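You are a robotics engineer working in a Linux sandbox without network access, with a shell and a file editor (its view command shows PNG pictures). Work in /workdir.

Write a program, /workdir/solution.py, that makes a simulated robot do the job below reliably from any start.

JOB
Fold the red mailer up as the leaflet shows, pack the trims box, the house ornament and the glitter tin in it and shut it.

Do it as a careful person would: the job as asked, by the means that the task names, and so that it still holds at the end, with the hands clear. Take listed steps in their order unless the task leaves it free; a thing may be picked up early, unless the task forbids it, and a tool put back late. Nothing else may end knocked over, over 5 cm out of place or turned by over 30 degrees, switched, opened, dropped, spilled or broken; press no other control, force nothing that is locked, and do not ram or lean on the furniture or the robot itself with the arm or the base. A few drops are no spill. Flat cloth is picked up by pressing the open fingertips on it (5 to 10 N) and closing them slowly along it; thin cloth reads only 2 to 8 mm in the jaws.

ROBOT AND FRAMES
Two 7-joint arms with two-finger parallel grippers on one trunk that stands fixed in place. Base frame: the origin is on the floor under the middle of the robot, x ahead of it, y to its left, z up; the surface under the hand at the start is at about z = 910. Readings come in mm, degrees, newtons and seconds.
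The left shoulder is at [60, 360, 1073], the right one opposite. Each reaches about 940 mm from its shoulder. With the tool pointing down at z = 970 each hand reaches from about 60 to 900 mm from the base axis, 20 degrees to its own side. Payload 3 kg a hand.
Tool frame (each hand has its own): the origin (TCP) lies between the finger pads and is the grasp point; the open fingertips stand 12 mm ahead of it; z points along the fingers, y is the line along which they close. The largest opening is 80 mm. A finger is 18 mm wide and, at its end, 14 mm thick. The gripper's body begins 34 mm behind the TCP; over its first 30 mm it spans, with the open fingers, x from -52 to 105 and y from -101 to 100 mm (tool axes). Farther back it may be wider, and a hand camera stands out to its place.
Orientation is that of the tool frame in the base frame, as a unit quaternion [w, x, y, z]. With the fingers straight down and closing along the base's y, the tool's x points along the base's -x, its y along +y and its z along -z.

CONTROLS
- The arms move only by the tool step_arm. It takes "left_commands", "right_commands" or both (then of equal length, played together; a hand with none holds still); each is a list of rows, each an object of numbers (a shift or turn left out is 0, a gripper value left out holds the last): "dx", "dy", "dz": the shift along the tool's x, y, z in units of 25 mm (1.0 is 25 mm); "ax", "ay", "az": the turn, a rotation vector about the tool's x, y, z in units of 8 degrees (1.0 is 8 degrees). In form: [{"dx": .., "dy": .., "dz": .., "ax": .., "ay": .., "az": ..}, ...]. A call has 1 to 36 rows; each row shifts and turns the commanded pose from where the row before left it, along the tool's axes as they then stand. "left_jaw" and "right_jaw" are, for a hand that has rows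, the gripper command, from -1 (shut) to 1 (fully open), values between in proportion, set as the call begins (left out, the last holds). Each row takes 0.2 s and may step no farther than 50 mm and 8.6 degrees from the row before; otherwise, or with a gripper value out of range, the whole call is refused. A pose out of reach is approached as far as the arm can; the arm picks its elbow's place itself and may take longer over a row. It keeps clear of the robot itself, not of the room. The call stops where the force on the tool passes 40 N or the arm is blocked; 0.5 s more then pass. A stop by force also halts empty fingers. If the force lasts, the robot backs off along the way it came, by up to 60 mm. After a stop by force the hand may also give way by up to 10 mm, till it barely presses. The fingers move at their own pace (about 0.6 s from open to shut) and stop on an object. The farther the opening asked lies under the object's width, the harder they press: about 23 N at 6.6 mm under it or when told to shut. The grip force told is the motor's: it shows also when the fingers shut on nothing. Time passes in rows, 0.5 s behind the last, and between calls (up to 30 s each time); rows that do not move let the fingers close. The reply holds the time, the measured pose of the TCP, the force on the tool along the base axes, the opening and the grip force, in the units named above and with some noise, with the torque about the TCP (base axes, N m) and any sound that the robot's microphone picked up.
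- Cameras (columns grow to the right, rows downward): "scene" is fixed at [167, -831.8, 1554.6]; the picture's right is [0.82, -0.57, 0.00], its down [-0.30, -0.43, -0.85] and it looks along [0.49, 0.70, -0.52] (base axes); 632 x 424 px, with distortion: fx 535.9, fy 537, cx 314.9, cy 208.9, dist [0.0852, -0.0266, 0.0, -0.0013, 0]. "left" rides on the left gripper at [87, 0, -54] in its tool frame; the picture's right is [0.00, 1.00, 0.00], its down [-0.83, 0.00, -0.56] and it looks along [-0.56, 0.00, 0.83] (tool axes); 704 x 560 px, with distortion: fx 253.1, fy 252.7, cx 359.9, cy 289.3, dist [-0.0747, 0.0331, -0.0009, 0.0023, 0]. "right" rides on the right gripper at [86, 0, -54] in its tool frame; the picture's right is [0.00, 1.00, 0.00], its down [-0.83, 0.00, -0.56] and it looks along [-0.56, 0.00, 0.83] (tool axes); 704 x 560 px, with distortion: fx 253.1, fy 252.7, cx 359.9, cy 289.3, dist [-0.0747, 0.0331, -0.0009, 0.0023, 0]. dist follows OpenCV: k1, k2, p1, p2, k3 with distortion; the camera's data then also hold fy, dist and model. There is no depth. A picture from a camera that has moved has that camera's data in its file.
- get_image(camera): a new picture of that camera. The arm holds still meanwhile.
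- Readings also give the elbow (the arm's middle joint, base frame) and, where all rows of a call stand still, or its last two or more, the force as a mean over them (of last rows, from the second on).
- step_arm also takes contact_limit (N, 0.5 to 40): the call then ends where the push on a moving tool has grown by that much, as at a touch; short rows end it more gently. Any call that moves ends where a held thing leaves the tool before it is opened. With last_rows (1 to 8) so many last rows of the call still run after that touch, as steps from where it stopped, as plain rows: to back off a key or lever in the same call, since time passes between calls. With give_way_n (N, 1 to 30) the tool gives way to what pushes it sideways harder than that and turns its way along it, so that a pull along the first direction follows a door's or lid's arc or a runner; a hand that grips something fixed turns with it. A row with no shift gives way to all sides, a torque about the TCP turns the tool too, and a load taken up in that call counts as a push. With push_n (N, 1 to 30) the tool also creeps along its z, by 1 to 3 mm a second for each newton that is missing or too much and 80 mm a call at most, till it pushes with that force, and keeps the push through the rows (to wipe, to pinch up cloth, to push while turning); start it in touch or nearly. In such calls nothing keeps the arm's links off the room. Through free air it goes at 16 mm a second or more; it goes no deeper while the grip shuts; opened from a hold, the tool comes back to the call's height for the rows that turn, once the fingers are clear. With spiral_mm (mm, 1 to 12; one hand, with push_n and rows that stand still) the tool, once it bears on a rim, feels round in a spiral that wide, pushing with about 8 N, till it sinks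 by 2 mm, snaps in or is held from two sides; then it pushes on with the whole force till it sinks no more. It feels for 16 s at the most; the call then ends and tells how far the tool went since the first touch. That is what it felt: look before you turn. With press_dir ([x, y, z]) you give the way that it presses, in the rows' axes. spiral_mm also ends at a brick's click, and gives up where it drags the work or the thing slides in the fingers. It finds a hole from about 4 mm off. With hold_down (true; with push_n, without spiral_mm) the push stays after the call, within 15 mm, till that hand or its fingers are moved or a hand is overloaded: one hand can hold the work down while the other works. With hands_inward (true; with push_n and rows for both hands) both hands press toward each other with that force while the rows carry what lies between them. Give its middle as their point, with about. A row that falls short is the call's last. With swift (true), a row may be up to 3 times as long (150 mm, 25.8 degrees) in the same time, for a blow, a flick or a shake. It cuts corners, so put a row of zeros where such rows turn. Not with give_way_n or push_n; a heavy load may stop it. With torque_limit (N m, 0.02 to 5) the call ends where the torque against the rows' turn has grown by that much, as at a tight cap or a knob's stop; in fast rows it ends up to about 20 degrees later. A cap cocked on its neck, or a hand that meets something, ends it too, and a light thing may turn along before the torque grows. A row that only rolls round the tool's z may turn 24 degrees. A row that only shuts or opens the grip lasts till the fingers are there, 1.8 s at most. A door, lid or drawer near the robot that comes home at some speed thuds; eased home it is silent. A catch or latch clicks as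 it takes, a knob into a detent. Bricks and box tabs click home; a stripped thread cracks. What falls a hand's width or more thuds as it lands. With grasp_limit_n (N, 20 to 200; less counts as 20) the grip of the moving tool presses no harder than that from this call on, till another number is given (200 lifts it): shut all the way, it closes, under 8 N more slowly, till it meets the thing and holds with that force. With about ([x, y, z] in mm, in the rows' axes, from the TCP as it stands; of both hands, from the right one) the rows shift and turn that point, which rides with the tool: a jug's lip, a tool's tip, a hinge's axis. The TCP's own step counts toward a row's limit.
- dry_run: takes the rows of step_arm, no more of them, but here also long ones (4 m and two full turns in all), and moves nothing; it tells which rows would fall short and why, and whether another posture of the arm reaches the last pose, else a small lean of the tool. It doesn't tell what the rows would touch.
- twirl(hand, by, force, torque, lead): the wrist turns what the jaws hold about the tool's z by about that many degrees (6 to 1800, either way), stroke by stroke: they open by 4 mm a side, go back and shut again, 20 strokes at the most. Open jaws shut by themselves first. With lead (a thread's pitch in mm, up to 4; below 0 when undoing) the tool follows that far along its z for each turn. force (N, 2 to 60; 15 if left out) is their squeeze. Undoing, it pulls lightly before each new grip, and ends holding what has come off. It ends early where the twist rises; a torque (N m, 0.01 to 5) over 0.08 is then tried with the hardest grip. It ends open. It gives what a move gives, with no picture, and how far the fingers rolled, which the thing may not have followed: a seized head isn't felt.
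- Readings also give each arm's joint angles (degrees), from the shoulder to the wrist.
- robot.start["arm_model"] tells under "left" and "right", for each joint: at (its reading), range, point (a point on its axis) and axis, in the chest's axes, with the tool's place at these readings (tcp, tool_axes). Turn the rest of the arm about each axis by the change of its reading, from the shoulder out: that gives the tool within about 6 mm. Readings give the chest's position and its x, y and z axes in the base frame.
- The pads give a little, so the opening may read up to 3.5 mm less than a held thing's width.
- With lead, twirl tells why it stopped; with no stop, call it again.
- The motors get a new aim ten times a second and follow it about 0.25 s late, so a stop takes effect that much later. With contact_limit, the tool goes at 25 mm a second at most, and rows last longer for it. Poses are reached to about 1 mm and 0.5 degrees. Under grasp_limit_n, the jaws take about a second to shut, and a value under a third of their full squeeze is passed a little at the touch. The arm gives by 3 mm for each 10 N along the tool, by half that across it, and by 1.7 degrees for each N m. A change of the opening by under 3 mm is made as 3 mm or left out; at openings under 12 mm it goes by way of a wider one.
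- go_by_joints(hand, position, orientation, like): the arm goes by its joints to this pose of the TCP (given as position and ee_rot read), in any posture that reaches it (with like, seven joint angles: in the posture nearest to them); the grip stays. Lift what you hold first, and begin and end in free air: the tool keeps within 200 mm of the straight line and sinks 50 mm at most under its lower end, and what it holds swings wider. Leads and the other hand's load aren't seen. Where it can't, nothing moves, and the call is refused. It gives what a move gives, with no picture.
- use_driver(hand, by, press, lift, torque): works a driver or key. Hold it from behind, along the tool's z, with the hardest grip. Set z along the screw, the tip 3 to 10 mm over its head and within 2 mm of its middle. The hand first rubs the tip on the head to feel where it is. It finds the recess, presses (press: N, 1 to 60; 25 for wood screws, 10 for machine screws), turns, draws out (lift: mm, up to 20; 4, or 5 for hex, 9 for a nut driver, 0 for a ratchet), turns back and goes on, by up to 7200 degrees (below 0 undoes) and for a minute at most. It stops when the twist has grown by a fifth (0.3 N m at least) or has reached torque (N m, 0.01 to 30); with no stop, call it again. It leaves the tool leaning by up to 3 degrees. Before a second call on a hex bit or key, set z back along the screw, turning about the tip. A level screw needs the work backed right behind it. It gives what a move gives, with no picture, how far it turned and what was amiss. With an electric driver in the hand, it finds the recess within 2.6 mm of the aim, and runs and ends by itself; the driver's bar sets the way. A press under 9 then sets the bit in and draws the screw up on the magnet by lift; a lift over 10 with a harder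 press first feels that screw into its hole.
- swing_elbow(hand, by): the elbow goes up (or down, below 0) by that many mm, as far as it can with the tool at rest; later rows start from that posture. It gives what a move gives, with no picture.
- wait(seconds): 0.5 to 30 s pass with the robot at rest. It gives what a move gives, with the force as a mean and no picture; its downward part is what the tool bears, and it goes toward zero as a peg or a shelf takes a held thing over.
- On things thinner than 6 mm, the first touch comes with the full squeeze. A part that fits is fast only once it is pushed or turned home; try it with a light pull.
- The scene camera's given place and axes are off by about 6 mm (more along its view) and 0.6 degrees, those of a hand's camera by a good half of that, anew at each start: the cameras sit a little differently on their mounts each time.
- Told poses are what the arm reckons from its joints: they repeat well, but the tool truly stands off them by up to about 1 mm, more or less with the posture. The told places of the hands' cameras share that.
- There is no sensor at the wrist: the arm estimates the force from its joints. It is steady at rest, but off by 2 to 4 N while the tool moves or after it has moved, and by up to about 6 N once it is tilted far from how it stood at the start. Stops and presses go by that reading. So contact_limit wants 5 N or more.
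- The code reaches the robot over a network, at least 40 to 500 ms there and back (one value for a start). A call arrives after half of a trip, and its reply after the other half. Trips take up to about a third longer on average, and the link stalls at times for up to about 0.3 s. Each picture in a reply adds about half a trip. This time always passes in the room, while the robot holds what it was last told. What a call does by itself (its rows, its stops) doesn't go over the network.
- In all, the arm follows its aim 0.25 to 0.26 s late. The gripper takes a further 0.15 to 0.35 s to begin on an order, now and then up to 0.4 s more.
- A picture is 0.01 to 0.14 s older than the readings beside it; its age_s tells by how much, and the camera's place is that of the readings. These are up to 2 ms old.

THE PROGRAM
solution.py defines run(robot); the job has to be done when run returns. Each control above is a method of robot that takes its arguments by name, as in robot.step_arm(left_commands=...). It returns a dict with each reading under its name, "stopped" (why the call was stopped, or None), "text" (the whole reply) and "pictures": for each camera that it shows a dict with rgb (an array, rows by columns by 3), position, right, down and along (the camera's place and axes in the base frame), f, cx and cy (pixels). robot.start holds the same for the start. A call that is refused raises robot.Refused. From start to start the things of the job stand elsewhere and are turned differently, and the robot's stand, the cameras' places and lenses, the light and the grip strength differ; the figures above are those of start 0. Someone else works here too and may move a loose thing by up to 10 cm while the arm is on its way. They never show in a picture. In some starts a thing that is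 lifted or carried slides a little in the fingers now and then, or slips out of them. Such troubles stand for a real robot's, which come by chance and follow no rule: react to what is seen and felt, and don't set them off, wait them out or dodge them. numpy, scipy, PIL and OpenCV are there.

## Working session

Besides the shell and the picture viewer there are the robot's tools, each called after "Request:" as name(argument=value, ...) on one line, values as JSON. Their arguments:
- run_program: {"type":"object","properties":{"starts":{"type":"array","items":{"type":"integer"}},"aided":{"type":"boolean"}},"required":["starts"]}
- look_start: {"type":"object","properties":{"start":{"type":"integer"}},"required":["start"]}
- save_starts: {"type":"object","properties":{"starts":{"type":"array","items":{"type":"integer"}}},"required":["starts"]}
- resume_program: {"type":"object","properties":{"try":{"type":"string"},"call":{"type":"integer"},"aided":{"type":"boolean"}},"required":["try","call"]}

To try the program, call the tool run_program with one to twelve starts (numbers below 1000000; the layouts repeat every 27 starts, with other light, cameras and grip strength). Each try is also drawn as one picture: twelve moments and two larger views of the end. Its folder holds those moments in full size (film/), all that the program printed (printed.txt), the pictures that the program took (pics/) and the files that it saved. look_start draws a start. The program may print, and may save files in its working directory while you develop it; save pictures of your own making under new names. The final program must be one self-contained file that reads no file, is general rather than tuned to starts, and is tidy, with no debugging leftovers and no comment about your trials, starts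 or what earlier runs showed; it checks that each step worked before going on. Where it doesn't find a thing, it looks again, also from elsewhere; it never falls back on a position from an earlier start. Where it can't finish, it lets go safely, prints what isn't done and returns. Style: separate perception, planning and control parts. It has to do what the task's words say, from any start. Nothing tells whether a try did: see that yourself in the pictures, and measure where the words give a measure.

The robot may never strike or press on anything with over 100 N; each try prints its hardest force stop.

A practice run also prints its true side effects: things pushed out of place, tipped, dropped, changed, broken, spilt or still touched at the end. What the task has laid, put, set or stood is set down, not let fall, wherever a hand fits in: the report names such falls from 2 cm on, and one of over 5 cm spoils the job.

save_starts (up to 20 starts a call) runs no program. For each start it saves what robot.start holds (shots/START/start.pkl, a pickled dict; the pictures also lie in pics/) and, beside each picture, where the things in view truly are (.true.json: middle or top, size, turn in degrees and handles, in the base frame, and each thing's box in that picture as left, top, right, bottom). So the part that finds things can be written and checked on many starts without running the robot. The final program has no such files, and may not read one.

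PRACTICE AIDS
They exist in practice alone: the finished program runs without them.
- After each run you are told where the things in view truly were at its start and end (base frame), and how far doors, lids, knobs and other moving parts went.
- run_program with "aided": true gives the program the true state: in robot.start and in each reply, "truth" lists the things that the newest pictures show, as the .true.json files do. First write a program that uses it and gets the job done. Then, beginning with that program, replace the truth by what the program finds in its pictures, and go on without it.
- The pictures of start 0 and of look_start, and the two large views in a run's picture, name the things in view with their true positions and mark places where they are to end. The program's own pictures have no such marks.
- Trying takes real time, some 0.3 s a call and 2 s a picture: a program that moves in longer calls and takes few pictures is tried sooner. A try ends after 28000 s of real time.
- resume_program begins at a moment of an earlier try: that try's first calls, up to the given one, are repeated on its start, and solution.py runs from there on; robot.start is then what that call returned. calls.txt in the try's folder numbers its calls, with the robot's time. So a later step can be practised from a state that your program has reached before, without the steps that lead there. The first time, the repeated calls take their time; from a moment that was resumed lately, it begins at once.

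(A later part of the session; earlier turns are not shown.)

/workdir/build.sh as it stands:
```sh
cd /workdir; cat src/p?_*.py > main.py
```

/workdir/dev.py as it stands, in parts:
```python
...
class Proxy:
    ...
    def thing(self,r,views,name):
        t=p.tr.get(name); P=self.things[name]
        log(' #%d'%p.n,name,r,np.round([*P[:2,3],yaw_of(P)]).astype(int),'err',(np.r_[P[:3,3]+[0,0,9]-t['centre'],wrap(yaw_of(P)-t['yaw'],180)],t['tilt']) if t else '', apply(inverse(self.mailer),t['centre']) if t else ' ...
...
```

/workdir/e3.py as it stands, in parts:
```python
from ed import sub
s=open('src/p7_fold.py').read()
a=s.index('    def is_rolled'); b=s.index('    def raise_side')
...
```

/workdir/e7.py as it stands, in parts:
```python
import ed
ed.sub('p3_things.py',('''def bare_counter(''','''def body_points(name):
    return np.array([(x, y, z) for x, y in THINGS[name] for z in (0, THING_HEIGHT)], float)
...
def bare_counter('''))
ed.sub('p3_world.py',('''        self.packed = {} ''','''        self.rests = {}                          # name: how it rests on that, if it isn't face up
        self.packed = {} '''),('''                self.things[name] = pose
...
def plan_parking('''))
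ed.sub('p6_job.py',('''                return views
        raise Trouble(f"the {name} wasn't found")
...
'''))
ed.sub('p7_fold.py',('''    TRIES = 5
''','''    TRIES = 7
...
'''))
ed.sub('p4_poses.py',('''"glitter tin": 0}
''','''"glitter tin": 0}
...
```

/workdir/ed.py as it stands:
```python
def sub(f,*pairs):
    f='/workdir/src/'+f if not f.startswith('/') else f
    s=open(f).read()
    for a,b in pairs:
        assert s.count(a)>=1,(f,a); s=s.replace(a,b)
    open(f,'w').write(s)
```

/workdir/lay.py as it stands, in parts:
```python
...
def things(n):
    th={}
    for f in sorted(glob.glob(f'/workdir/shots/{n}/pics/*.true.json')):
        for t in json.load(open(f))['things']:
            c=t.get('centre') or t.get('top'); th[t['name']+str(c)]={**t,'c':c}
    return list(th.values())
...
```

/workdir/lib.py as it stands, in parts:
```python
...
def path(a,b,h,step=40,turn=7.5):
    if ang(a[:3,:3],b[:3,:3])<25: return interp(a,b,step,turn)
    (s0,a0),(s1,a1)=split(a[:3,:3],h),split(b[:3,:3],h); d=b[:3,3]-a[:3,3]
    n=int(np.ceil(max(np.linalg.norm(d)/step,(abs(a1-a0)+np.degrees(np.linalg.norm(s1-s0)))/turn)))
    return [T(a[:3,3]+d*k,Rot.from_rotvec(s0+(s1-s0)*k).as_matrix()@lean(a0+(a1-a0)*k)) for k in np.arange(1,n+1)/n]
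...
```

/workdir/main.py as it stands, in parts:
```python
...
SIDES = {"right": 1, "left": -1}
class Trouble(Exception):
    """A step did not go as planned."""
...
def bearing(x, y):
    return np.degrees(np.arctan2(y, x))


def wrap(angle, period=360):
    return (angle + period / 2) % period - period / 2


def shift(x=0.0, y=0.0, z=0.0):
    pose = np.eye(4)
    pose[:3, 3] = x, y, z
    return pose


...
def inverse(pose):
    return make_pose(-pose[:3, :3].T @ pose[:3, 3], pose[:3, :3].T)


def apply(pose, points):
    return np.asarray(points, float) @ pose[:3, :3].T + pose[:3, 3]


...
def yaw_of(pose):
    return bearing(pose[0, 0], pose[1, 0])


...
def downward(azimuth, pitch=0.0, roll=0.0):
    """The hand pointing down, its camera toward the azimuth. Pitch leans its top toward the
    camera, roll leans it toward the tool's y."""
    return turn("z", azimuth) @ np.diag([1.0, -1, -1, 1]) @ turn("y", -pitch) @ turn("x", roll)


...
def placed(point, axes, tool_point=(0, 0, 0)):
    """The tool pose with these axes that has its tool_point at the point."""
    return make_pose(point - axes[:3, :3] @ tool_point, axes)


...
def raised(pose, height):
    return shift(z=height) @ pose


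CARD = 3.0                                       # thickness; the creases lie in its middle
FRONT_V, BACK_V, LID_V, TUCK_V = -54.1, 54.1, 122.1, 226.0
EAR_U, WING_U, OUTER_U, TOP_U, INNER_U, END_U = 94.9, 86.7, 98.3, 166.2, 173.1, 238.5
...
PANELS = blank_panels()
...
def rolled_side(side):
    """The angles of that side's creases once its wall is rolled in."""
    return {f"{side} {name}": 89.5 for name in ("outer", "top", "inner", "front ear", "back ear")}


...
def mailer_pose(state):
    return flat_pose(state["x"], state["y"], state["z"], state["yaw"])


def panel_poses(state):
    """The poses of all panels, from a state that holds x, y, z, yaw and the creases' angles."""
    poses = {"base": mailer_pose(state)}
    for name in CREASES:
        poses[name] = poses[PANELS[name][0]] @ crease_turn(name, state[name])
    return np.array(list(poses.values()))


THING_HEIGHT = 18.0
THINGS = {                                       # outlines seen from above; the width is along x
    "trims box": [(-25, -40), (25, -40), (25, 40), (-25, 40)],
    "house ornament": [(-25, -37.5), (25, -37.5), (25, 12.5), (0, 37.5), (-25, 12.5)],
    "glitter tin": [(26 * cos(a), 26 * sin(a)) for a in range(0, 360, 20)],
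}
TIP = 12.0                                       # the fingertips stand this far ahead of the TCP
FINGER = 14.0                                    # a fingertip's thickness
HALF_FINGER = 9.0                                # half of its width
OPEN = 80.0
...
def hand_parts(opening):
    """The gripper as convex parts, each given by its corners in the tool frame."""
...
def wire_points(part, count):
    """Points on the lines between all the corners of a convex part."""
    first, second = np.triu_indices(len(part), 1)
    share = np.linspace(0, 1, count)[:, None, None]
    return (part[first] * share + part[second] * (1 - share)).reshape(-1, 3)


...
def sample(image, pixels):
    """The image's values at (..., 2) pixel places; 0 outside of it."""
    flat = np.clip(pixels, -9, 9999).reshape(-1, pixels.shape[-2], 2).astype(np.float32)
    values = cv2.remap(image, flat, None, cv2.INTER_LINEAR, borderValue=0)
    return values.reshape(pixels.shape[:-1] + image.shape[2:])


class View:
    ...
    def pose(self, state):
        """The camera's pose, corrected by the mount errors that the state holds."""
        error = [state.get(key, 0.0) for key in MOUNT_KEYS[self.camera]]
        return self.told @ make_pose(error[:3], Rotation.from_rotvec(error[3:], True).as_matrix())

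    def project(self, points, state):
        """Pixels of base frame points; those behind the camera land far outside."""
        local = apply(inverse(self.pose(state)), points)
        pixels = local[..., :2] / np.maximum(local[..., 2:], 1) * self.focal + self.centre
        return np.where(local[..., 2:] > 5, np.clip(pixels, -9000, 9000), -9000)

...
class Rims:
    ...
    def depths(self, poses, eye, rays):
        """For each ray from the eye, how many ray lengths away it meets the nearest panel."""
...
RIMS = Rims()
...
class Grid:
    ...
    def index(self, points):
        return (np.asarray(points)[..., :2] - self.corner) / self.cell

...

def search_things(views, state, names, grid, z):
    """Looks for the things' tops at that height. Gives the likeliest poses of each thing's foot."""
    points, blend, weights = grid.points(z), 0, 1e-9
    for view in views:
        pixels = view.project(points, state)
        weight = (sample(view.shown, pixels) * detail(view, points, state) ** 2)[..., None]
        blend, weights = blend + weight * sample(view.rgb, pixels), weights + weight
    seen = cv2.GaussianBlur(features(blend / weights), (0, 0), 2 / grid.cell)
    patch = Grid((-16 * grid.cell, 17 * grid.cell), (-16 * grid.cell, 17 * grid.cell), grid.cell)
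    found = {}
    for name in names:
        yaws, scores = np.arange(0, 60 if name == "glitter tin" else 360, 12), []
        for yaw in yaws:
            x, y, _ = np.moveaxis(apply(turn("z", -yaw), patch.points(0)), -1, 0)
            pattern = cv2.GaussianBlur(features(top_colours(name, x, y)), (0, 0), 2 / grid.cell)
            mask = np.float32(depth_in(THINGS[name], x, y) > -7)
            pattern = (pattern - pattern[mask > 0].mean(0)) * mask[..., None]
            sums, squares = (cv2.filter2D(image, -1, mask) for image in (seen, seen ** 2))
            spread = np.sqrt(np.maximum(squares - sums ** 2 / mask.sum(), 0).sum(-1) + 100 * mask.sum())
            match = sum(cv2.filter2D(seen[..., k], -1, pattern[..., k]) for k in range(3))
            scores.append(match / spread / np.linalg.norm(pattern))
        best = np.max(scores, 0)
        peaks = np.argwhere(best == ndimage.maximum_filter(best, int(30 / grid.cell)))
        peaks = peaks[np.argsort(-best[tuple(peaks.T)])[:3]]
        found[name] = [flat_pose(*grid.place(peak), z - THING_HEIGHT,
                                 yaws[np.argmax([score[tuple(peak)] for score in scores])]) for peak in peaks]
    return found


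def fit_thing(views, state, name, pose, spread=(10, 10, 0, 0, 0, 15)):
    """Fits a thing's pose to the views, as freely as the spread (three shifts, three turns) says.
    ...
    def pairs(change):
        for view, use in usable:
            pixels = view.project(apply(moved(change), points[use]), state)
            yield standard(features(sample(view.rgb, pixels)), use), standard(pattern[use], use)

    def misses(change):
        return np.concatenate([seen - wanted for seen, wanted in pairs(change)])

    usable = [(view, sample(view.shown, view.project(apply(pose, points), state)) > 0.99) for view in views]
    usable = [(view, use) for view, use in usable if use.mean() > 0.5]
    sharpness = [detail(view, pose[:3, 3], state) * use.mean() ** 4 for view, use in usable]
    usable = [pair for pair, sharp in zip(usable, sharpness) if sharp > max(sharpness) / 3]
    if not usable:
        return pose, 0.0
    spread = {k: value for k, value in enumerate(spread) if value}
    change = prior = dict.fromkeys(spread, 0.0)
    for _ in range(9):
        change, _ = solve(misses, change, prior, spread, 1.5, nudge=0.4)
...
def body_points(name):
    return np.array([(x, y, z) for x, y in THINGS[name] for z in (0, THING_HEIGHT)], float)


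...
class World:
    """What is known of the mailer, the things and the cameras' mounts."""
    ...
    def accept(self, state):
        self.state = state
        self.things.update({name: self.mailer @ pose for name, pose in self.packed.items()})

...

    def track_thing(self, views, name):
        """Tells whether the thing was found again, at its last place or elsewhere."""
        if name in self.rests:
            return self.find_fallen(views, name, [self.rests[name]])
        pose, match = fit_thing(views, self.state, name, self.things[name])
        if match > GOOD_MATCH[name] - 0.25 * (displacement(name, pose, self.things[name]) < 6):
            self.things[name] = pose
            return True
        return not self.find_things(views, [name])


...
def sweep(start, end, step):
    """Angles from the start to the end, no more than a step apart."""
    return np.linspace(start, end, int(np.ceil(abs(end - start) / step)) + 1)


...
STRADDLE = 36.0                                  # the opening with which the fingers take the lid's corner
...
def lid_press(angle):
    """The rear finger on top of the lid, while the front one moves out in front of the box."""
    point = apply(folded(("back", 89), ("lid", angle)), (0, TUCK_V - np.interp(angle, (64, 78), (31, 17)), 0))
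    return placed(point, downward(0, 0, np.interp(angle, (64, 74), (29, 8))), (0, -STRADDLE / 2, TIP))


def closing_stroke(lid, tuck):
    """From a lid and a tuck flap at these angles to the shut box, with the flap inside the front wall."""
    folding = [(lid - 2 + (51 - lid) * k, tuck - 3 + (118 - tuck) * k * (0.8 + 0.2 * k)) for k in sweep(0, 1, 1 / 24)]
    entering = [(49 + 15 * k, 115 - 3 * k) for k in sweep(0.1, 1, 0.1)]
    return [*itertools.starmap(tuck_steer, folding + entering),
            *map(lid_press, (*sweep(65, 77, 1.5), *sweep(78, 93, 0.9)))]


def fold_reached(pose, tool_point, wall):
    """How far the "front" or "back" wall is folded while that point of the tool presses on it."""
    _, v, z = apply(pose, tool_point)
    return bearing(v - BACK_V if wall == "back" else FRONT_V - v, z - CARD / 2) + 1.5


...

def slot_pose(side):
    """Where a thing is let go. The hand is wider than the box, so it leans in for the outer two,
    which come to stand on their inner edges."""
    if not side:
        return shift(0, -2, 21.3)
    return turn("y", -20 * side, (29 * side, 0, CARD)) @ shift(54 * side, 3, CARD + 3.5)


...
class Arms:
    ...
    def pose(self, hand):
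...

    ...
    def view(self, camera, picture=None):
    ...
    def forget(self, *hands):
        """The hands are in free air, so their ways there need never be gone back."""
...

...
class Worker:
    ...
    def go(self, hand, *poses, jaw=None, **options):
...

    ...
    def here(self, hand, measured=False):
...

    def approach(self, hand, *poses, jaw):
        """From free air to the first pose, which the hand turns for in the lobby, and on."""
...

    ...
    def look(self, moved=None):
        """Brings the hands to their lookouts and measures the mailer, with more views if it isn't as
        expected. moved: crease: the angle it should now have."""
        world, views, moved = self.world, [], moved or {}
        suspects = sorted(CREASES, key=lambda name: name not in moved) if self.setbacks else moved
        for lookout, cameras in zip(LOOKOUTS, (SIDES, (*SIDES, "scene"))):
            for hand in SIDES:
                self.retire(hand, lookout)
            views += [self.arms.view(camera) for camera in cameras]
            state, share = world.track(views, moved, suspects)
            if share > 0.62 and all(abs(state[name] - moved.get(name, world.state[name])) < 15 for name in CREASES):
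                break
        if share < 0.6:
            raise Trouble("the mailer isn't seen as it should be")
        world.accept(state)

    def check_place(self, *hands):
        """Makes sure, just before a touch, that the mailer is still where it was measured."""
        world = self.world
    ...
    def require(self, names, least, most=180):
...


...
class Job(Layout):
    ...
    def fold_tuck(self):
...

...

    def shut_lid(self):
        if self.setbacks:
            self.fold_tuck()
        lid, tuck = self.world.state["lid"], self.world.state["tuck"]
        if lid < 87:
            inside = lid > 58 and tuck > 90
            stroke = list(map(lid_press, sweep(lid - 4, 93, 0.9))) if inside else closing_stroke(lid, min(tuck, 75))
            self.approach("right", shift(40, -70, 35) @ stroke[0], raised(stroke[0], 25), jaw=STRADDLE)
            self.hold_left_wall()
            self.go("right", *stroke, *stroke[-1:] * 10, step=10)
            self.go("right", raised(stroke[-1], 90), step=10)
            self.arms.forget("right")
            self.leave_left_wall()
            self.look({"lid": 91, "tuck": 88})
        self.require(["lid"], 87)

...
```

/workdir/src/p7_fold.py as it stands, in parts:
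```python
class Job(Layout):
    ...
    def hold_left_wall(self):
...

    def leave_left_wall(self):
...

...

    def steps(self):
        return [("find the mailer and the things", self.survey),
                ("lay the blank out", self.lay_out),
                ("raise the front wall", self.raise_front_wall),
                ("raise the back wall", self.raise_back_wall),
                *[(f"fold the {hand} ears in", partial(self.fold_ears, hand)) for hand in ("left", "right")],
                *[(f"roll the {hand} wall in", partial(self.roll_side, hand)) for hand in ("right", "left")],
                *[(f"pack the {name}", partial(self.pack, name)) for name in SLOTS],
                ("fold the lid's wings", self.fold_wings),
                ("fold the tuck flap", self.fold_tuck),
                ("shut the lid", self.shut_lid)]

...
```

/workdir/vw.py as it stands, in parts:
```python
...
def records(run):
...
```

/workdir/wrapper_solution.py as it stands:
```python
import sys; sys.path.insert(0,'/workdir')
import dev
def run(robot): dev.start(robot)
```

```bash
cd /workdir && cp -r src src_bak7 && python - <<'E'
import ed
ed.sub('p3_things.py',("""    usable = [(view, sample(view.shown, view.project(apply(pose, points), state)) > 0.99) for view in views]
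""","""    usable = [(view, in_sight(view, apply(pose, points), state)) for view in views]
"""),("""def search_things(views""",'''def in_sight(view, points, state):
    """Which points neither the robot nor the mailer hides."""
    eye = view.pose(state)[:3, 3]
    clear = RIMS.depths(panel_poses(state), eye, points - eye) > 1
    return clear & (sample(view.shown, view.project(points, state)) > 0.99)


def search_things(views'''))
E
bash build.sh; cat > t27.py <<'E'
import sys,vw,re,time
from main import *
np.set_printoptions(precision=1,suppress=True,linewidth=200)
def fit(V,st,name,M,start):
    best=max((fit_thing(V,st,name,M@shift(du,dv)@start) for du in (0,-7,7,-14,14) for dv in (0,-8,8)),key=lambda f:f[1])
    return best
for run in sys.argv[1:]:
    R=vw.records(run); L=open(f'runs/{run}/log.txt').read(); m=re.search(r'== 13 .* call (\d+)',L)
    if not m: continue
    n=int(m.group(1)); ks=[k for k in R if k<=n][-2:]
    V=[vw.view(R[k])[0] for k in ks]; nxt=[k for k in R if k>n]
    _,st,th,tr=vw.view(R[nxt[0] if nxt else ks[-1]]); T={t['name']:t for k in ks for t in R[k][0][6]}
    M=mailer_pose(st); o=[]; t0=time.time()
    for name in THINGS:
        P,match=fit(V,st,name,M,inverse(M)@th[name]); t=T.get(name)
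        e=np.r_[(M[:3,:3].T@(P[:3,3]-t['centre']))[:2],wrap(yaw_of(P)-t['yaw'],180)*(name!='glitter tin')] if t else None
        o.append('%.2f %s edge %.1f'%(match,e,np.abs(apply(inverse(M)@P,body_points(name))[:,0]).max()))
    print(run,[v.camera[0] for v in V],*o,'%.1fs'%(time.time()-t0),sep=' | ')
E
python t27.py $(cd runs; ls -d 109_start* 119_start* 120_start50)
```

```text
109_start31 | ['r', 'l'] | 0.93 [ 1.4 -0.7  0.2] edge 79.6 | 0.87 [-0.2 -1.9 -0.2] edge 78.7 | 0.71 [ 0.7 -0.5 -0. ] edge 26.4 | 1.4s
109_start32 | ['r', 'l'] | 0.95 [ 0.2 -0.4  0.4] edge 82.0 | 0.91 [ 1.1 -0.4 -0.7] edge 79.0 | 0.71 [1.2 0.  0. ] edge 26.8 | 1.4s
109_start33 | ['r', 'l'] | 0.91 [ 1.  -0.8  2.3] edge 80.5 | 0.94 [ 2.1 -0.1  0.2] edge 80.5 | 0.45 [ 1.5 -0.3  0. ] edge 26.5 | 1.3s
109_start35 | ['r', 'l'] | 0.93 [0.3 1.1 1.1] edge 79.5 | 0.95 [ 0.  -1.2  0. ] edge 79.0 | 0.75 [-0.9 -0.7 -0. ] edge 26.4 | 1.3s
109_start36 | ['r', 'l'] | 0.92 [1.1 1.  1.1] edge 78.1 | 0.87 [-1.9 -0.1 -0.4] edge 78.1 | 0.74 [-0.3  1.3 -0. ] edge 26.6 | 1.3s
109_start38 | ['r', 'l'] | 0.95 [ 0.6  1.8 -0.5] edge 82.2 | 0.94 [-0.2  1.4  0.7] edge 79.8 | 0.73 [-0.1  1.6 -0. ] edge 27.1 | 1.3s
109_start39 | ['r', 'l'] | 0.96 [ 1.   0.3 -0.2] edge 80.1 | 0.90 [-0.1 -0.7 -0.3] edge 79.8 | 0.80 [-0.4 -0.2  0. ] edge 26.1 | 1.3s
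109_start41 | ['r', 'l'] | 0.94 [-0.3 -0.4  1. ] edge 80.5 | 0.88 [-0.6 -2.  -0.1] edge 78.6 | 0.76 [-1.3 -0.6 -0. ] edge 26.4 | 1.3s
109_start44 | ['r', 'l'] | 0.94 [-0.3  0.6  1.1] edge 81.4 | 0.89 [-1.6 -3.  -1.1] edge 77.0 | 0.71 [-0.3 -0.5 -0. ] edge 26.7 | 1.3s
109_start45 | ['r', 'l'] | 0.95 [1.2 0.9 0.4] edge 79.9 | 0.93 [-0.6  0.4 -0. ] edge 79.7 | 0.78 [0.6 1.1 0. ] edge 26.1 | 1.3s
109_start46 | ['r', 'l'] | 0.94 [ 1.  -2.1  1.1] edge 79.3 | 0.95 [-0.8 -1.6  0.7] edge 79.3 | 0.75 [-0.1 -2.1 -0. ] edge 26.4 | 1.3s
109_start47 | ['r', 'l'] | 0.93 [ 1.7 -1.1  0.1] edge 79.2 | 0.94 [ 0.2 -1.3  0.7] edge 79.7 | 0.72 [ 0.6 -1.7  0. ] edge 26.8 | 1.3s
119_start50 | ['r', 'l'] | 0.93 [ 1.6 -0.6  1.1] edge 78.8 | 0.94 [ 0.6 -1.2 -0.1] edge 78.2 | 0.76 [ 1.4 -1.2  0. ] edge 26.7 | 1.3s
119_start55 | ['r', 'l'] | 0.94 [1.4 0.  1.2] edge 79.5 | 0.94 [ 0.2 -1.   0.8] edge 79.2 | 0.74 [ 0.5 -0.4 -0. ] edge 26.1 | 1.3s
120_start50 | ['r', 'l'] | 0.95 [ 1.5 -1.8 -1.4] edge 75.3 | 0.92 [ 0.2 -1.7  0.1] edge 87.8 | 0.07 [  2.7 -17.9   0. ] edge 33.5 | 1.3s
```

```bash
cd /workdir && cat > t28.py <<'E'
from main import *
np.set_printoptions(precision=1,suppress=True,linewidth=200)
st={**World(0.).state,**rolled_side('left'),**rolled_side('right'),'front':89.5,'back':89.5,'left wing':91,'right wing':91,'tuck':55,'lid':0}
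def clear(pose,opening,st=st):
    pts=np.vstack([apply(pose,wire_points(p,41)) for p in hand_parts(opening)]); out={}
    for name,P,pl in zip(PANELS,panel_poses(st),RIMS.planes):
        q=apply(inverse(P),pts); d2=np.maximum((q[:,:2]@pl[:,:2].T+pl[:,2]).max(1),0); dz=np.maximum(np.abs(q[:,2]-1.5)-1.5,0)
        out[name]=np.hypot(d2,dz).min()
    body=apply(pose,hand_parts(opening)[0]); out['low']=body[:,2].min()-21
    return out
def drag(u,v,pitch,roll): return placed((u,v,21),downward(-90,pitch,roll),(HALF_FINGER,np.sign(roll)*(OPEN/2+FINGER),TIP))
if __name__=='__main__':
  for pitch,roll,v in itertools.product((15,20),(-27,-32),(-8,-14,-20)):
    w={}
    for u in (36,53):
        p=drag(u,v,pitch,roll)
        way=[p,shift(0,-2,15)@p,shift(0,-4,30)@p,shift(0,-7,45)@p,shift(0,-18,75)@p,shift(0,-30,110)@p]
        for q in way:
            for k,d in clear(q,80).items(): w[k]=min(w.get(k,99),d)
    print(pitch,roll,v,p[:3,3],{k:round(d,1) for k,d in w.items() if d<14})
E
python t28.py
```

```text
15 -27 -8 [10.3 -8.4 57.3] {'tuck': np.float64(0.0), 'right front ear': np.float64(0.0), 'right back ear': np.float64(0.0), 'right wing': np.float64(0.0), 'right outer': np.float64(0.0), 'right top': np.float64(0.0), 'right inner': np.float64(0.0), 'left wing': np.float64(7.1)}
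15 -27 -14 [ 10.3 -14.4  57.3] {'front': np.float64(13.7), 'tuck': np.float64(3.9), 'right front ear': np.float64(0.0), 'right back ear': np.float64(0.0), 'right wing': np.float64(0.0), 'right outer': np.float64(0.0), 'right top': np.float64(0.0), 'right inner': np.float64(0.0), 'left wing': np.float64(12.8)}
15 -27 -20 [ 10.3 -20.4  57.3] {'front': np.float64(8.2), 'tuck': np.float64(9.7), 'right front ear': np.float64(0.0), 'right back ear': np.float64(3.7), 'right wing': np.float64(2.7), 'right outer': np.float64(0.0), 'right top': np.float64(0.0), 'right inner': np.float64(0.0)}
15 -32 -8 [13.6 -9.3 60.8] {'tuck': np.float64(0.0), 'right front ear': np.float64(0.0), 'right back ear': np.float64(0.0), 'right wing': np.float64(0.0), 'right outer': np.float64(0.0), 'right top': np.float64(0.0), 'right inner': np.float64(0.0), 'low': np.float64(11.0)}
15 -32 -14 [ 13.6 -15.3  60.8] {'front': np.float64(13.7), 'tuck': np.float64(3.9), 'right front ear': np.float64(0.0), 'right back ear': np.float64(0.0), 'right wing': np.float64(0.0), 'right outer': np.float64(0.0), 'right top': np.float64(0.0), 'right inner': np.float64(0.0), 'low': np.float64(11.0)}
15 -32 -20 [ 13.6 -21.3  60.8] {'front': np.float64(7.9), 'tuck': np.float64(9.7), 'right front ear': np.float64(0.0), 'right back ear': np.float64(2.4), 'right wing': np.float64(2.4), 'right outer': np.float64(0.0), 'right top': np.float64(0.0), 'right inner': np.float64(0.0), 'low': np.float64(11.0)}
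20 -27 -8 [ 10.3 -11.6  57.2] {'tuck': np.float64(6.6), 'right front ear': np.float64(0.0), 'right back ear': np.float64(0.0), 'right wing': np.float64(0.6), 'right outer': np.float64(0.0), 'right top': np.float64(0.0), 'right inner': np.float64(0.0)}
20 -27 -14 [ 10.3 -17.6  57.2] {'front': np.float64(8.8), 'tuck': np.float64(12.2), 'right front ear': np.float64(0.0), 'right back ear': np.float64(0.3), 'right wing': np.float64(6.2), 'right outer': np.float64(0.0), 'right top': np.float64(0.0), 'right inner': np.float64(0.0)}
20 -27 -20 [ 10.3 -23.6  57.2] {'front': np.float64(3.2), 'right front ear': np.float64(0.0), 'right back ear': np.float64(5.9), 'right wing': np.float64(11.2), 'right outer': np.float64(0.0), 'right top': np.float64(0.0), 'right inner': np.float64(0.0)}
20 -32 -8 [ 13.6 -12.8  60.5] {'tuck': np.float64(6.6), 'right front ear': np.float64(0.0), 'right back ear': np.float64(0.0), 'right wing': np.float64(0.6), 'right outer': np.float64(0.0), 'right top': np.float64(0.0), 'right inner': np.float64(0.0), 'low': np.float64(9.8)}
20 -32 -14 [ 13.6 -18.8  60.5] {'front': np.float64(8.5), 'tuck': np.float64(12.2), 'right front ear': np.float64(0.0), 'right back ear': np.float64(0.0), 'right wing': np.float64(6.2), 'right outer': np.float64(0.0), 'right top': np.float64(0.0), 'right inner': np.float64(0.0), 'low': np.float64(9.8)}
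20 -32 -20 [ 13.6 -24.8  60.5] {'front': np.float64(3.5), 'right front ear': np.float64(0.0), 'right back ear': np.float64(4.5), 'right wing': np.float64(11.1), 'right outer': np.float64(0.0), 'right top': np.float64(0.0), 'right inner': np.float64(0.0), 'low': np.float64(9.8)}
```

```bash
cd /workdir && sed -i 's/(15,20),(-27,-32),(-8,-14,-20)/(15,20),(22,27,32),(-10,-14,-18)/; s/round(d,1) for/round(float(d),1) for/' t28.py && python t28.py
```

```text
15 22 -10 [98.6 -9.4 53.6] {'tuck': 0.1, 'right wing': 0.0, 'right outer': 13.5, 'right top': 10.1, 'right inner': 10.7}
15 22 -14 [ 98.6 -13.4  53.6] {'front': 11.9, 'tuck': 3.9, 'right wing': 0.0, 'right outer': 13.5, 'right top': 10.1, 'right inner': 10.7}
15 22 -18 [ 98.6 -17.4  53.6] {'front': 8.2, 'tuck': 7.8, 'right wing': 0.0, 'right outer': 13.5, 'right top': 10.1, 'right inner': 10.7}
15 27 -10 [ 95.7 -10.4  57.3] {'tuck': 0.1, 'right wing': 0.0, 'right outer': 13.8}
15 27 -14 [ 95.7 -14.4  57.3] {'front': 11.1, 'tuck': 3.9, 'right wing': 0.0, 'right outer': 13.8}
15 27 -18 [ 95.7 -18.4  57.3] {'front': 7.4, 'tuck': 7.8, 'right wing': 0.0, 'right outer': 13.8}
15 32 -10 [ 92.4 -11.3  60.8] {'front': 14.0, 'tuck': 0.1, 'right wing': 1.0, 'right outer': 12.7, 'right top': 13.1, 'left wing': 3.8, 'low': 11.0}
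15 32 -14 [ 92.4 -15.3  60.8] {'front': 10.3, 'tuck': 3.9, 'right wing': 1.2, 'right outer': 12.7, 'right top': 13.1, 'left wing': 3.8, 'low': 11.0}
15 32 -18 [ 92.4 -19.3  60.8] {'front': 6.6, 'tuck': 7.8, 'right wing': 1.2, 'right outer': 12.7, 'right top': 13.1, 'left wing': 5.4, 'low': 11.0}
20 22 -10 [ 98.6 -12.3  53.5] {'front': 10.3, 'tuck': 8.5, 'right front ear': 12.6, 'right wing': 0.0, 'right outer': 11.0, 'right top': 7.6, 'right inner': 8.5}
20 22 -14 [ 98.6 -16.3  53.5] {'front': 6.7, 'tuck': 12.2, 'right front ear': 12.4, 'right wing': 0.0, 'right outer': 11.0, 'right top': 7.6, 'right inner': 8.5}
20 22 -18 [ 98.6 -20.3  53.5] {'front': 3.1, 'right front ear': 12.3, 'right wing': 0.0, 'right outer': 11.0, 'right top': 7.6, 'right inner': 8.5}
20 27 -10 [ 95.7 -13.6  57.2] {'front': 9.5, 'tuck': 8.5, 'right wing': 0.0, 'right outer': 13.1, 'right top': 12.6, 'right inner': 13.1}
20 27 -14 [ 95.7 -17.6  57.2] {'front': 5.9, 'tuck': 12.2, 'right wing': 0.0, 'right outer': 13.1, 'right top': 12.6, 'right inner': 13.1}
20 27 -18 [ 95.7 -21.6  57.2] {'front': 2.4, 'right wing': 0.0, 'right outer': 13.1, 'right top': 12.6, 'right inner': 13.1}
20 32 -10 [ 92.4 -14.8  60.5] {'front': 8.6, 'tuck': 8.5, 'right wing': 1.2, 'right outer': 11.9, 'right top': 12.3, 'left wing': 7.8, 'low': 9.8}
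20 32 -14 [ 92.4 -18.8  60.5] {'front': 5.1, 'tuck': 12.2, 'right wing': 1.2, 'right outer': 11.9, 'right top': 12.3, 'left wing': 11.3, 'low': 9.8}
20 32 -18 [ 92.4 -22.8  60.5] {'front': 1.5, 'right wing': 1.2, 'right outer': 11.9, 'right top': 12.3, 'low': 9.8}
```

```bash
cd /workdir && python - <<'E'
import ed
ed.sub('p4_poses.py',('''def slot_pose(side):''','''def thing_drag(u):
    """One open finger on a packed thing. The hand leans in, and stays in front of the folded wings."""
    return placed((u, -12, CARD + THING_HEIGHT), downward(-90, 18, 30), (HALF_FINGER, OPEN / 2 + FINGER, TIP))


def slot_pose(side):'''),('''def fold_reached(''','''def lid_reached(pose):
    """How far the lid is down while the rear finger presses on it."""
    _, v, z = apply(pose, (0, -STRADDLE / 2, TIP))
    return bearing(z - (LID_V - BACK_V + CARD), BACK_V - v)


def fold_reached('''))
ed.sub('p3_world.py',('''    def track_thing(self''','''    def track_packed(self, views):
        """Follows the things in the box, which slide about when that is jolted."""
        for name, last in self.packed.items():
            guesses = [self.mailer @ shift(u, v) @ last for u in (0, -7, 7, -14, 14) for v in (0, -8, 8)]
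            pose, match = max((fit_thing(views, self.state, name, guess) for guess in guesses), key=lambda fit: fit[1])
            if match > 0.84 and name not in self.rests:
                self.things[name], self.packed[name] = pose, inverse(self.mailer) @ pose

    def outer_edge(self, name):
        """How far to the side a packed thing reaches, where the lid's wings come down deepest."""
        u, v, _ = apply(self.packed[name], wire_points(body_points(name), 21)).T
        return np.abs(u[np.abs(v) < 28]).max(initial=0)

    def track_thing(self'''))
ed.sub('p6_job.py',("""        world.accept(state)

    def check_place""","""        world.accept(state)
        world.track_packed(views)

    def check_place"""))
ed.sub('p7_fold.py',('''    def shut_lid(self):
        if self.setbacks:
            self.fold_tuck()
        lid, tuck = self.world.state["lid"], self.world.state["tuck"]
        if lid < 87:
''','''    def clear_side_walls(self):
        """Draws things that have slid to a side wall out of the way of the lid's wings."""
        world = self.world
        for _ in range(4):
            name = max(world.packed, key=world.outer_edge)
            u, excess = world.packed[name][0, 3], world.outer_edge(name) - (WING_U - CARD)
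            if excess < 0 or world.state["lid"] > 12:
                return
            hand, start = "right" if u > 0 else "left", thing_drag(abs(u) - 17)
            end, way = shift(x=-excess - 5) @ start, (shift(0, -30, 110), shift(0, -7, 45), shift(z=4))
            self.approach(hand, way[0] @ start, jaw=OPEN)
            self.check_place(*SIDES)
            self.go(hand, way[1] @ start, way[2] @ start, step=12, settle=True)
            self.go(hand, raised(start, -3), raised(start, -3), raised(end, -3), raised(end, -3), way[2] @ end, step=2)
            self.go(hand, way[1] @ end, way[0] @ end, step=15)
            self.arms.forget(hand)
            self.look()

    def shut_lid(self):
        if self.setbacks:
            self.fold_tuck()
        self.clear_side_walls()
        lid, tuck = self.world.state["lid"], self.world.state["tuck"]
        if lid < 87:
'''),('''            self.go("right", raised(stroke[-1], 90), step=10)
''','''            felt = min(lid_reached(self.here("right", True)), 91)
            self.go("right", raised(stroke[-1], 90), step=10)
'''),('''            self.look({"lid": 91, "tuck": 88})
''','''            self.look({"lid": felt, "tuck": 178 - felt})
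            if felt < 86:
                raise Trouble(f"the lid resists at {felt:.0f} degrees")
'''))
E
bash build.sh; python - <<'E'
import sys; sys.path.insert(0,'/workdir')
from main import *
for a in (60,78,85,90,93): print(a, lid_reached(lid_press(a)), lid_press(a)[:3,3])
E
cat > solution.py <<'E'
import sys; sys.path.insert(0,'/workdir')
import dev
def p(job): job.look({"lid":job.world.state["lid"]})
def run(robot): dev.start(robot,first=13,src='119_start50',call=697,patch=p)
E
```

```text
60 58.34201847572395 [  0.         -27.98904564 110.0905332 ]
78 76.80187824169636 [  0.         -48.54347086  99.877546  ]
85 83.91832538540532 [  0.         -50.47529882  89.44305058]
90 88.99292207560714 [  0.         -51.06872491  81.88412994]
93 92.03397270514655 [  0.         -51.10755092  77.33406426]
```

```bash
cd /workdir && python - <<'E'
s=open('src/p7_fold.py').read()
a=s.index('    def shut_lid(self):'); b=s.index('    def steps(self):')
s=s[:a]+'''    def shut_lid(self):
        if self.setbacks:
            self.fold_tuck()
        self.clear_side_walls()
        lid, tuck = self.world.state["lid"], self.world.state["tuck"]
        inside = lid > 80 or lid > 58 and tuck > 90
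        stroke = list(map(lid_press, sweep(lid - 4, 93, 0.9))) if inside else closing_stroke(lid, min(tuck, 75))
        self.approach("right", shift(40, -70, 35) @ stroke[0], raised(stroke[0], 25), jaw=STRADDLE)
        self.hold_left_wall()
        self.go("right", *stroke, *stroke[-1:] * 10, step=10)
        felt = min(lid_reached(self.here("right", True)), 91)
        self.go("right", raised(stroke[-1], 90), step=10)
        self.arms.forget("right")
        self.leave_left_wall()
        self.look({"lid": felt, "tuck": 179 - felt})
        if felt < 88:
            raise Trouble(f"the lid resists at {felt:.0f} degrees")
        self.require(["lid"], 87)

'''+s[b:]
open('src/p7_fold.py','w').write(s)
E
bash build.sh
```

```text
(no output)
```

Request:
resume_program(try="118_start50", call=697, aided=true)

```text
start 50: the program ran to its end; ended at 1178 s after 46 calls; force stops 0; side effects: none; picture: runs/128_start50/film.png
truly, at the start (base frame, mm): red mailer middle [628.0, 181.0, 911.0], turned -97.0 degrees; trims box middle [765.0, -148.0, 919.0], turned 122.0 degrees; red mailer inside top [632.0, 181.0, 913.0], turned -97.0 degrees; house ornament middle [514.0, -57.0, 919.0], turned -169.0 degrees; glitter tin middle [560.0, -164.0, 919.0], turned 8.0 degrees; red mailer front wall middle [541.0, 193.0, 911.0], turned to 0.0 degrees (shut 90.0, open 0.0); snowy tree middle [618.0, -310.0, 957.0], turned -90.0 degrees; red mailer left front ear middle [557.0, 310.0, 911.0], turned to -0.0 degrees (shut 90.0, open 0.0); snowy tree middle [565.0, -257.0, 957.0], turned -90.0 degrees; blue window gable middle [531.0, -379.0, 975.0], turned -135.0 degrees; red door gable middle [502.0, -350.0, 975.0], turned -135.0 degrees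; window wall middle [472.0, -320.0, 949.0], turned -135.0 degrees; red mailer right front ear middle [527.0, 75.0, 911.0], turned to -0.0 degrees (shut 90.0, open 0.0); red mailer left outer wall middle [645.0, 313.0, 911.0], turned to -0.0 degrees (shut 90.0, open 0.0); window wall middle [442.0, -290.0, 949.0], turned -135.0 degrees; red mailer left wall top middle [650.0, 350.0, 911.0], turned to 0.0 degrees (shut 90.0, open 0.0)
truly, at the end (base frame, mm): red mailer right wall top middle [560.0, 6.0, 980.0], turned to 89.3 degrees (shut 90.0, open 0.0); red mailer left wall top middle [560.0, 196.0, 980.0], turned to 88.3 degrees (shut 90.0, open 0.0); red mailer right front ear middle [530.0, 6.0, 944.0], turned to 89.5 degrees (shut 90.0, open 0.0); red mailer right lid wing middle [562.0, 14.0, 952.0], turned to 91.0 degrees (shut 90.0, open 0.0); red mailer left lid wing middle [561.0, 188.0, 952.0], turned to 90.5 degrees (shut 90.0, open 0.0); red mailer right outer wall middle [560.0, 2.0, 946.0], turned to 89.6 degrees (shut 90.0, open 0.0); red mailer left outer wall middle [560.0, 199.0, 946.0], turned to 89.6 degrees (shut 90.0, open 0.0); red mailer right inner wall middle [560.0, 9.0, 946.0], turned to 90.1 degrees (shut 90.0, open 0.0); red mailer left inner wall middle [560.0, 192.0, 946.0], turned to 91.1 degrees (shut 90.0, open 0.0); red mailer lid middle [560.0, 101.0, 977.0], turned to 91.1 degrees (shut 90.0, open 0.0); red mailer front wall middle [506.0, 101.0, 945.0], turned to 89.3 degrees (shut 90.0, open 0.0); window wall middle [442.0, -290.0, 949.0], turned -135.0 degrees; snowy tree middle [565.0, -257.0, 957.0], turned -90.0 degrees; window wall middle [472.0, -320.0, 949.0], turned -135.0 degrees; red door gable middle [502.0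, -350.0, 975.0], turned -135.0 degrees; dishwasher tablet middle [620.0, 460.0, 917.0], turned -66.0 degrees
truly, parts that move: red mailer front wall turns from 90 (shut) to 0 (open) degrees: 0 at the start, 0 to 89.5 on the way, 89.3 at the end; red mailer left front ear turns from 90 (shut) to 0 (open) degrees: -0 at the start, -0 to 89.5 on the way, 89.5 at the end; red mailer right front ear turns from 90 (shut) to 0 (open) degrees: -0 at the start, -0 to 89.5 on the way, 89.5 at the end; red mailer left outer wall turns from 90 (shut) to 0 (open) degrees: -0 at the start, -0 to 90.3 on the way, 89.6 at the end; red mailer left wall top turns from 90 (shut) to 0 (open) degrees: 0 at the start, 0 to 88.5 on the way, 88.3 at the end; red mailer left lid wing turns from 90 (shut) to 0 (open) degrees: 90.5 at the start, 90.5 to 90.5 on the way, 90.5 at the end; red mailer right lid wing turns from 90 (shut) to 0 (open) degrees: 91 at the start, 91 to 91 on the way, 91 at the end; red mailer right wall top turns from 90 (shut) to 0 (open) degrees: 89.4 at the start, 89.3 to 89.4 on the way, 89.3 at the end
```

```bash
cd /workdir && cut -d'|' -f1 runs/128_start50/log.txt | cut -c1-170 | head -40
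```

```text
 #699 look 0.92 [560 100 -90] err [-0.3 -1.2  0.1] f~89 b~89 t=50+1 rfe~89 rbe~89 lbe~89
== 13 shut the lid call 699 t=1094
  #701 INBOX trims box [-47.  10.   7.]
  #701 INBOX house ornament [58. 16.  9.]
  #701 INBOX glitter tin [ 6. 27.  0.]
  .#701 t=1100 clear_side_walls>approach:1689 r p[ 475 -140 1095] F[-2 -1  0] w79.5 g0 tf=50 
  .#703 t=1102 clear_side_walls>approach:1691 r p[ 514   19 1079] F[-2 -2  0] w79.5 g0 tf=50 
 #705 check clear_side_walls>check_place:1722 0.87 [ 0.5 -0.8  0.1]
  .#707 t=1106 shut_lid>clear_side_walls:2417 r p[546  19 974] F[-1  0  3] w79.5 g0 tf=50 
  #708 INBOX trims box [-51.   9.   8.]
  #708 INBOX house ornament [54. 16.  9.]
  #708 INBOX glitter tin [-2. 27.  0.]
  .#708 t=1110 shut_lid>clear_side_walls:2418 r p[544  28 974] F[-1 -1  0] w79.5 g0 tf=50 
  .#710 t=1112 shut_lid>clear_side_walls:2419 r p[ 514   28 1079] F[-1 -1  2] w79.5 g0 tf=50 
  .#712 t=1117 look>retire:1698 r p[ 449  -60 1144] F[ 2  0 -2] w79.5 g0 tf=50 
 #714 clear_side_walls>look 0.91 [560 100 -90] err [-0.4 -1.2  0. ] t=50+1 rfe~89 rbe~89 lbe~89 lt=88+1
  .#716 t=1123 shut_lid>approach:1689 r p[ 474 -140 1094] F[ 2 -2 -1] w36.2 g0 tf=50 
  .#718 t=1127 shut_lid>approach:1691 r p[ 625   99 1156] F[-1  0  0] w36.2 g0 tf=50 
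  .#720 t=1133 hold_left_wall>approach:1689 l p[ 475  341 1095] F[ 4  2 -3] w70.4 g0 tf=50 
  .#722 t=1135 hold_left_wall>approach:1691 l p[ 560  207 1011] F[ 5  2 -1] w70.4 g0 tf=50 
 #723 check hold_left_wall>check_place:1722 0.82 [ 0.9 -2.2  0.3]
  .#724 t=1136 hold_down>press:1593 l p[559 207 994] F[ 4  2 -1] w70.4 g0 tf=50 
  .#725 t=1138 hold_down>press:1597 l p[560 206 991] F[4 2 9] w70.4 g0 tf=50 
  .#726 t=1140 hold_down>press:1597 l p[560 207 991] F[ 4  2 17] w70.4 g0 tf=50 
  .#727 t=1141 hold_down>press:1599 l p[560 207 991] F[ 3  1 18] w70.4 g0 tf=50 
  .#729 t=1149 shut_lid:2432 r p[ 527  100 1019] F[-1  1  3] w36.6 g2 tf=112 l=59 
  .#731 t=1158 shut_lid:2432 r p[508 101 986] F[ 0 -2  2] w35.7 g0  
  .#732 t=1159 shut_lid:2432 r p[508 101 986] F[ 0 -1  1] w35.7 g0  
  .#734 t=1162 shut_lid:2434 r p[ 508  100 1076] F[-1  2 -1] w35.8 g0  
  .#735 t=1164 leave_left_wall>ease_off:1606 l p[ 560  206 1001] F[ 4  2 -1] w70.4 g0  
  .#737 t=1165 shut_lid>leave_left_wall:2387 l p[ 558  277 1031] F[5 1 0] w70.4 g0  
  .#739 t=1170 look>retire:1698 r p[ 450  -60 1144] F[ 1 -3  0] w35.8 g0  
  .#741 t=1177 look>retire:1698 l p[ 449  259 1145] F[ 4  0 -1] w70.4 g0  
 #743 shut_lid>look 0.87 [560 100 -90] err [-0.3 -1.2  0.1] t=88-5 lbe~89 lt=88+1
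== END call 743 t=1177
```

```bash
cd /workdir && cp wrapper_solution.py solution.py && cat tr.sh tr1.sh
```

```text
# bash tr.sh RUN [before] : the moves before each trouble
for d in /workdir/runs/$1*; do echo "-- $(basename $d) $(tail -1 $d/log.txt | cut -c1-60)"; grep -aE -B${2:-4} "${3:-TROUBLE|Traceback}" $d/log.txt | sed -E 's/ \| \[.*//' | cut -c1-${W:-170}; done
# bash tr1.sh RUNDIR [before] [pattern] : the moves before each trouble in one run
grep -aE -B${2:-4} "${3:-TROUBLE|Traceback}" /workdir/runs/$1/log.txt | sed -E 's/ \| \[.*//' | cut -c1-${W:-170}
```

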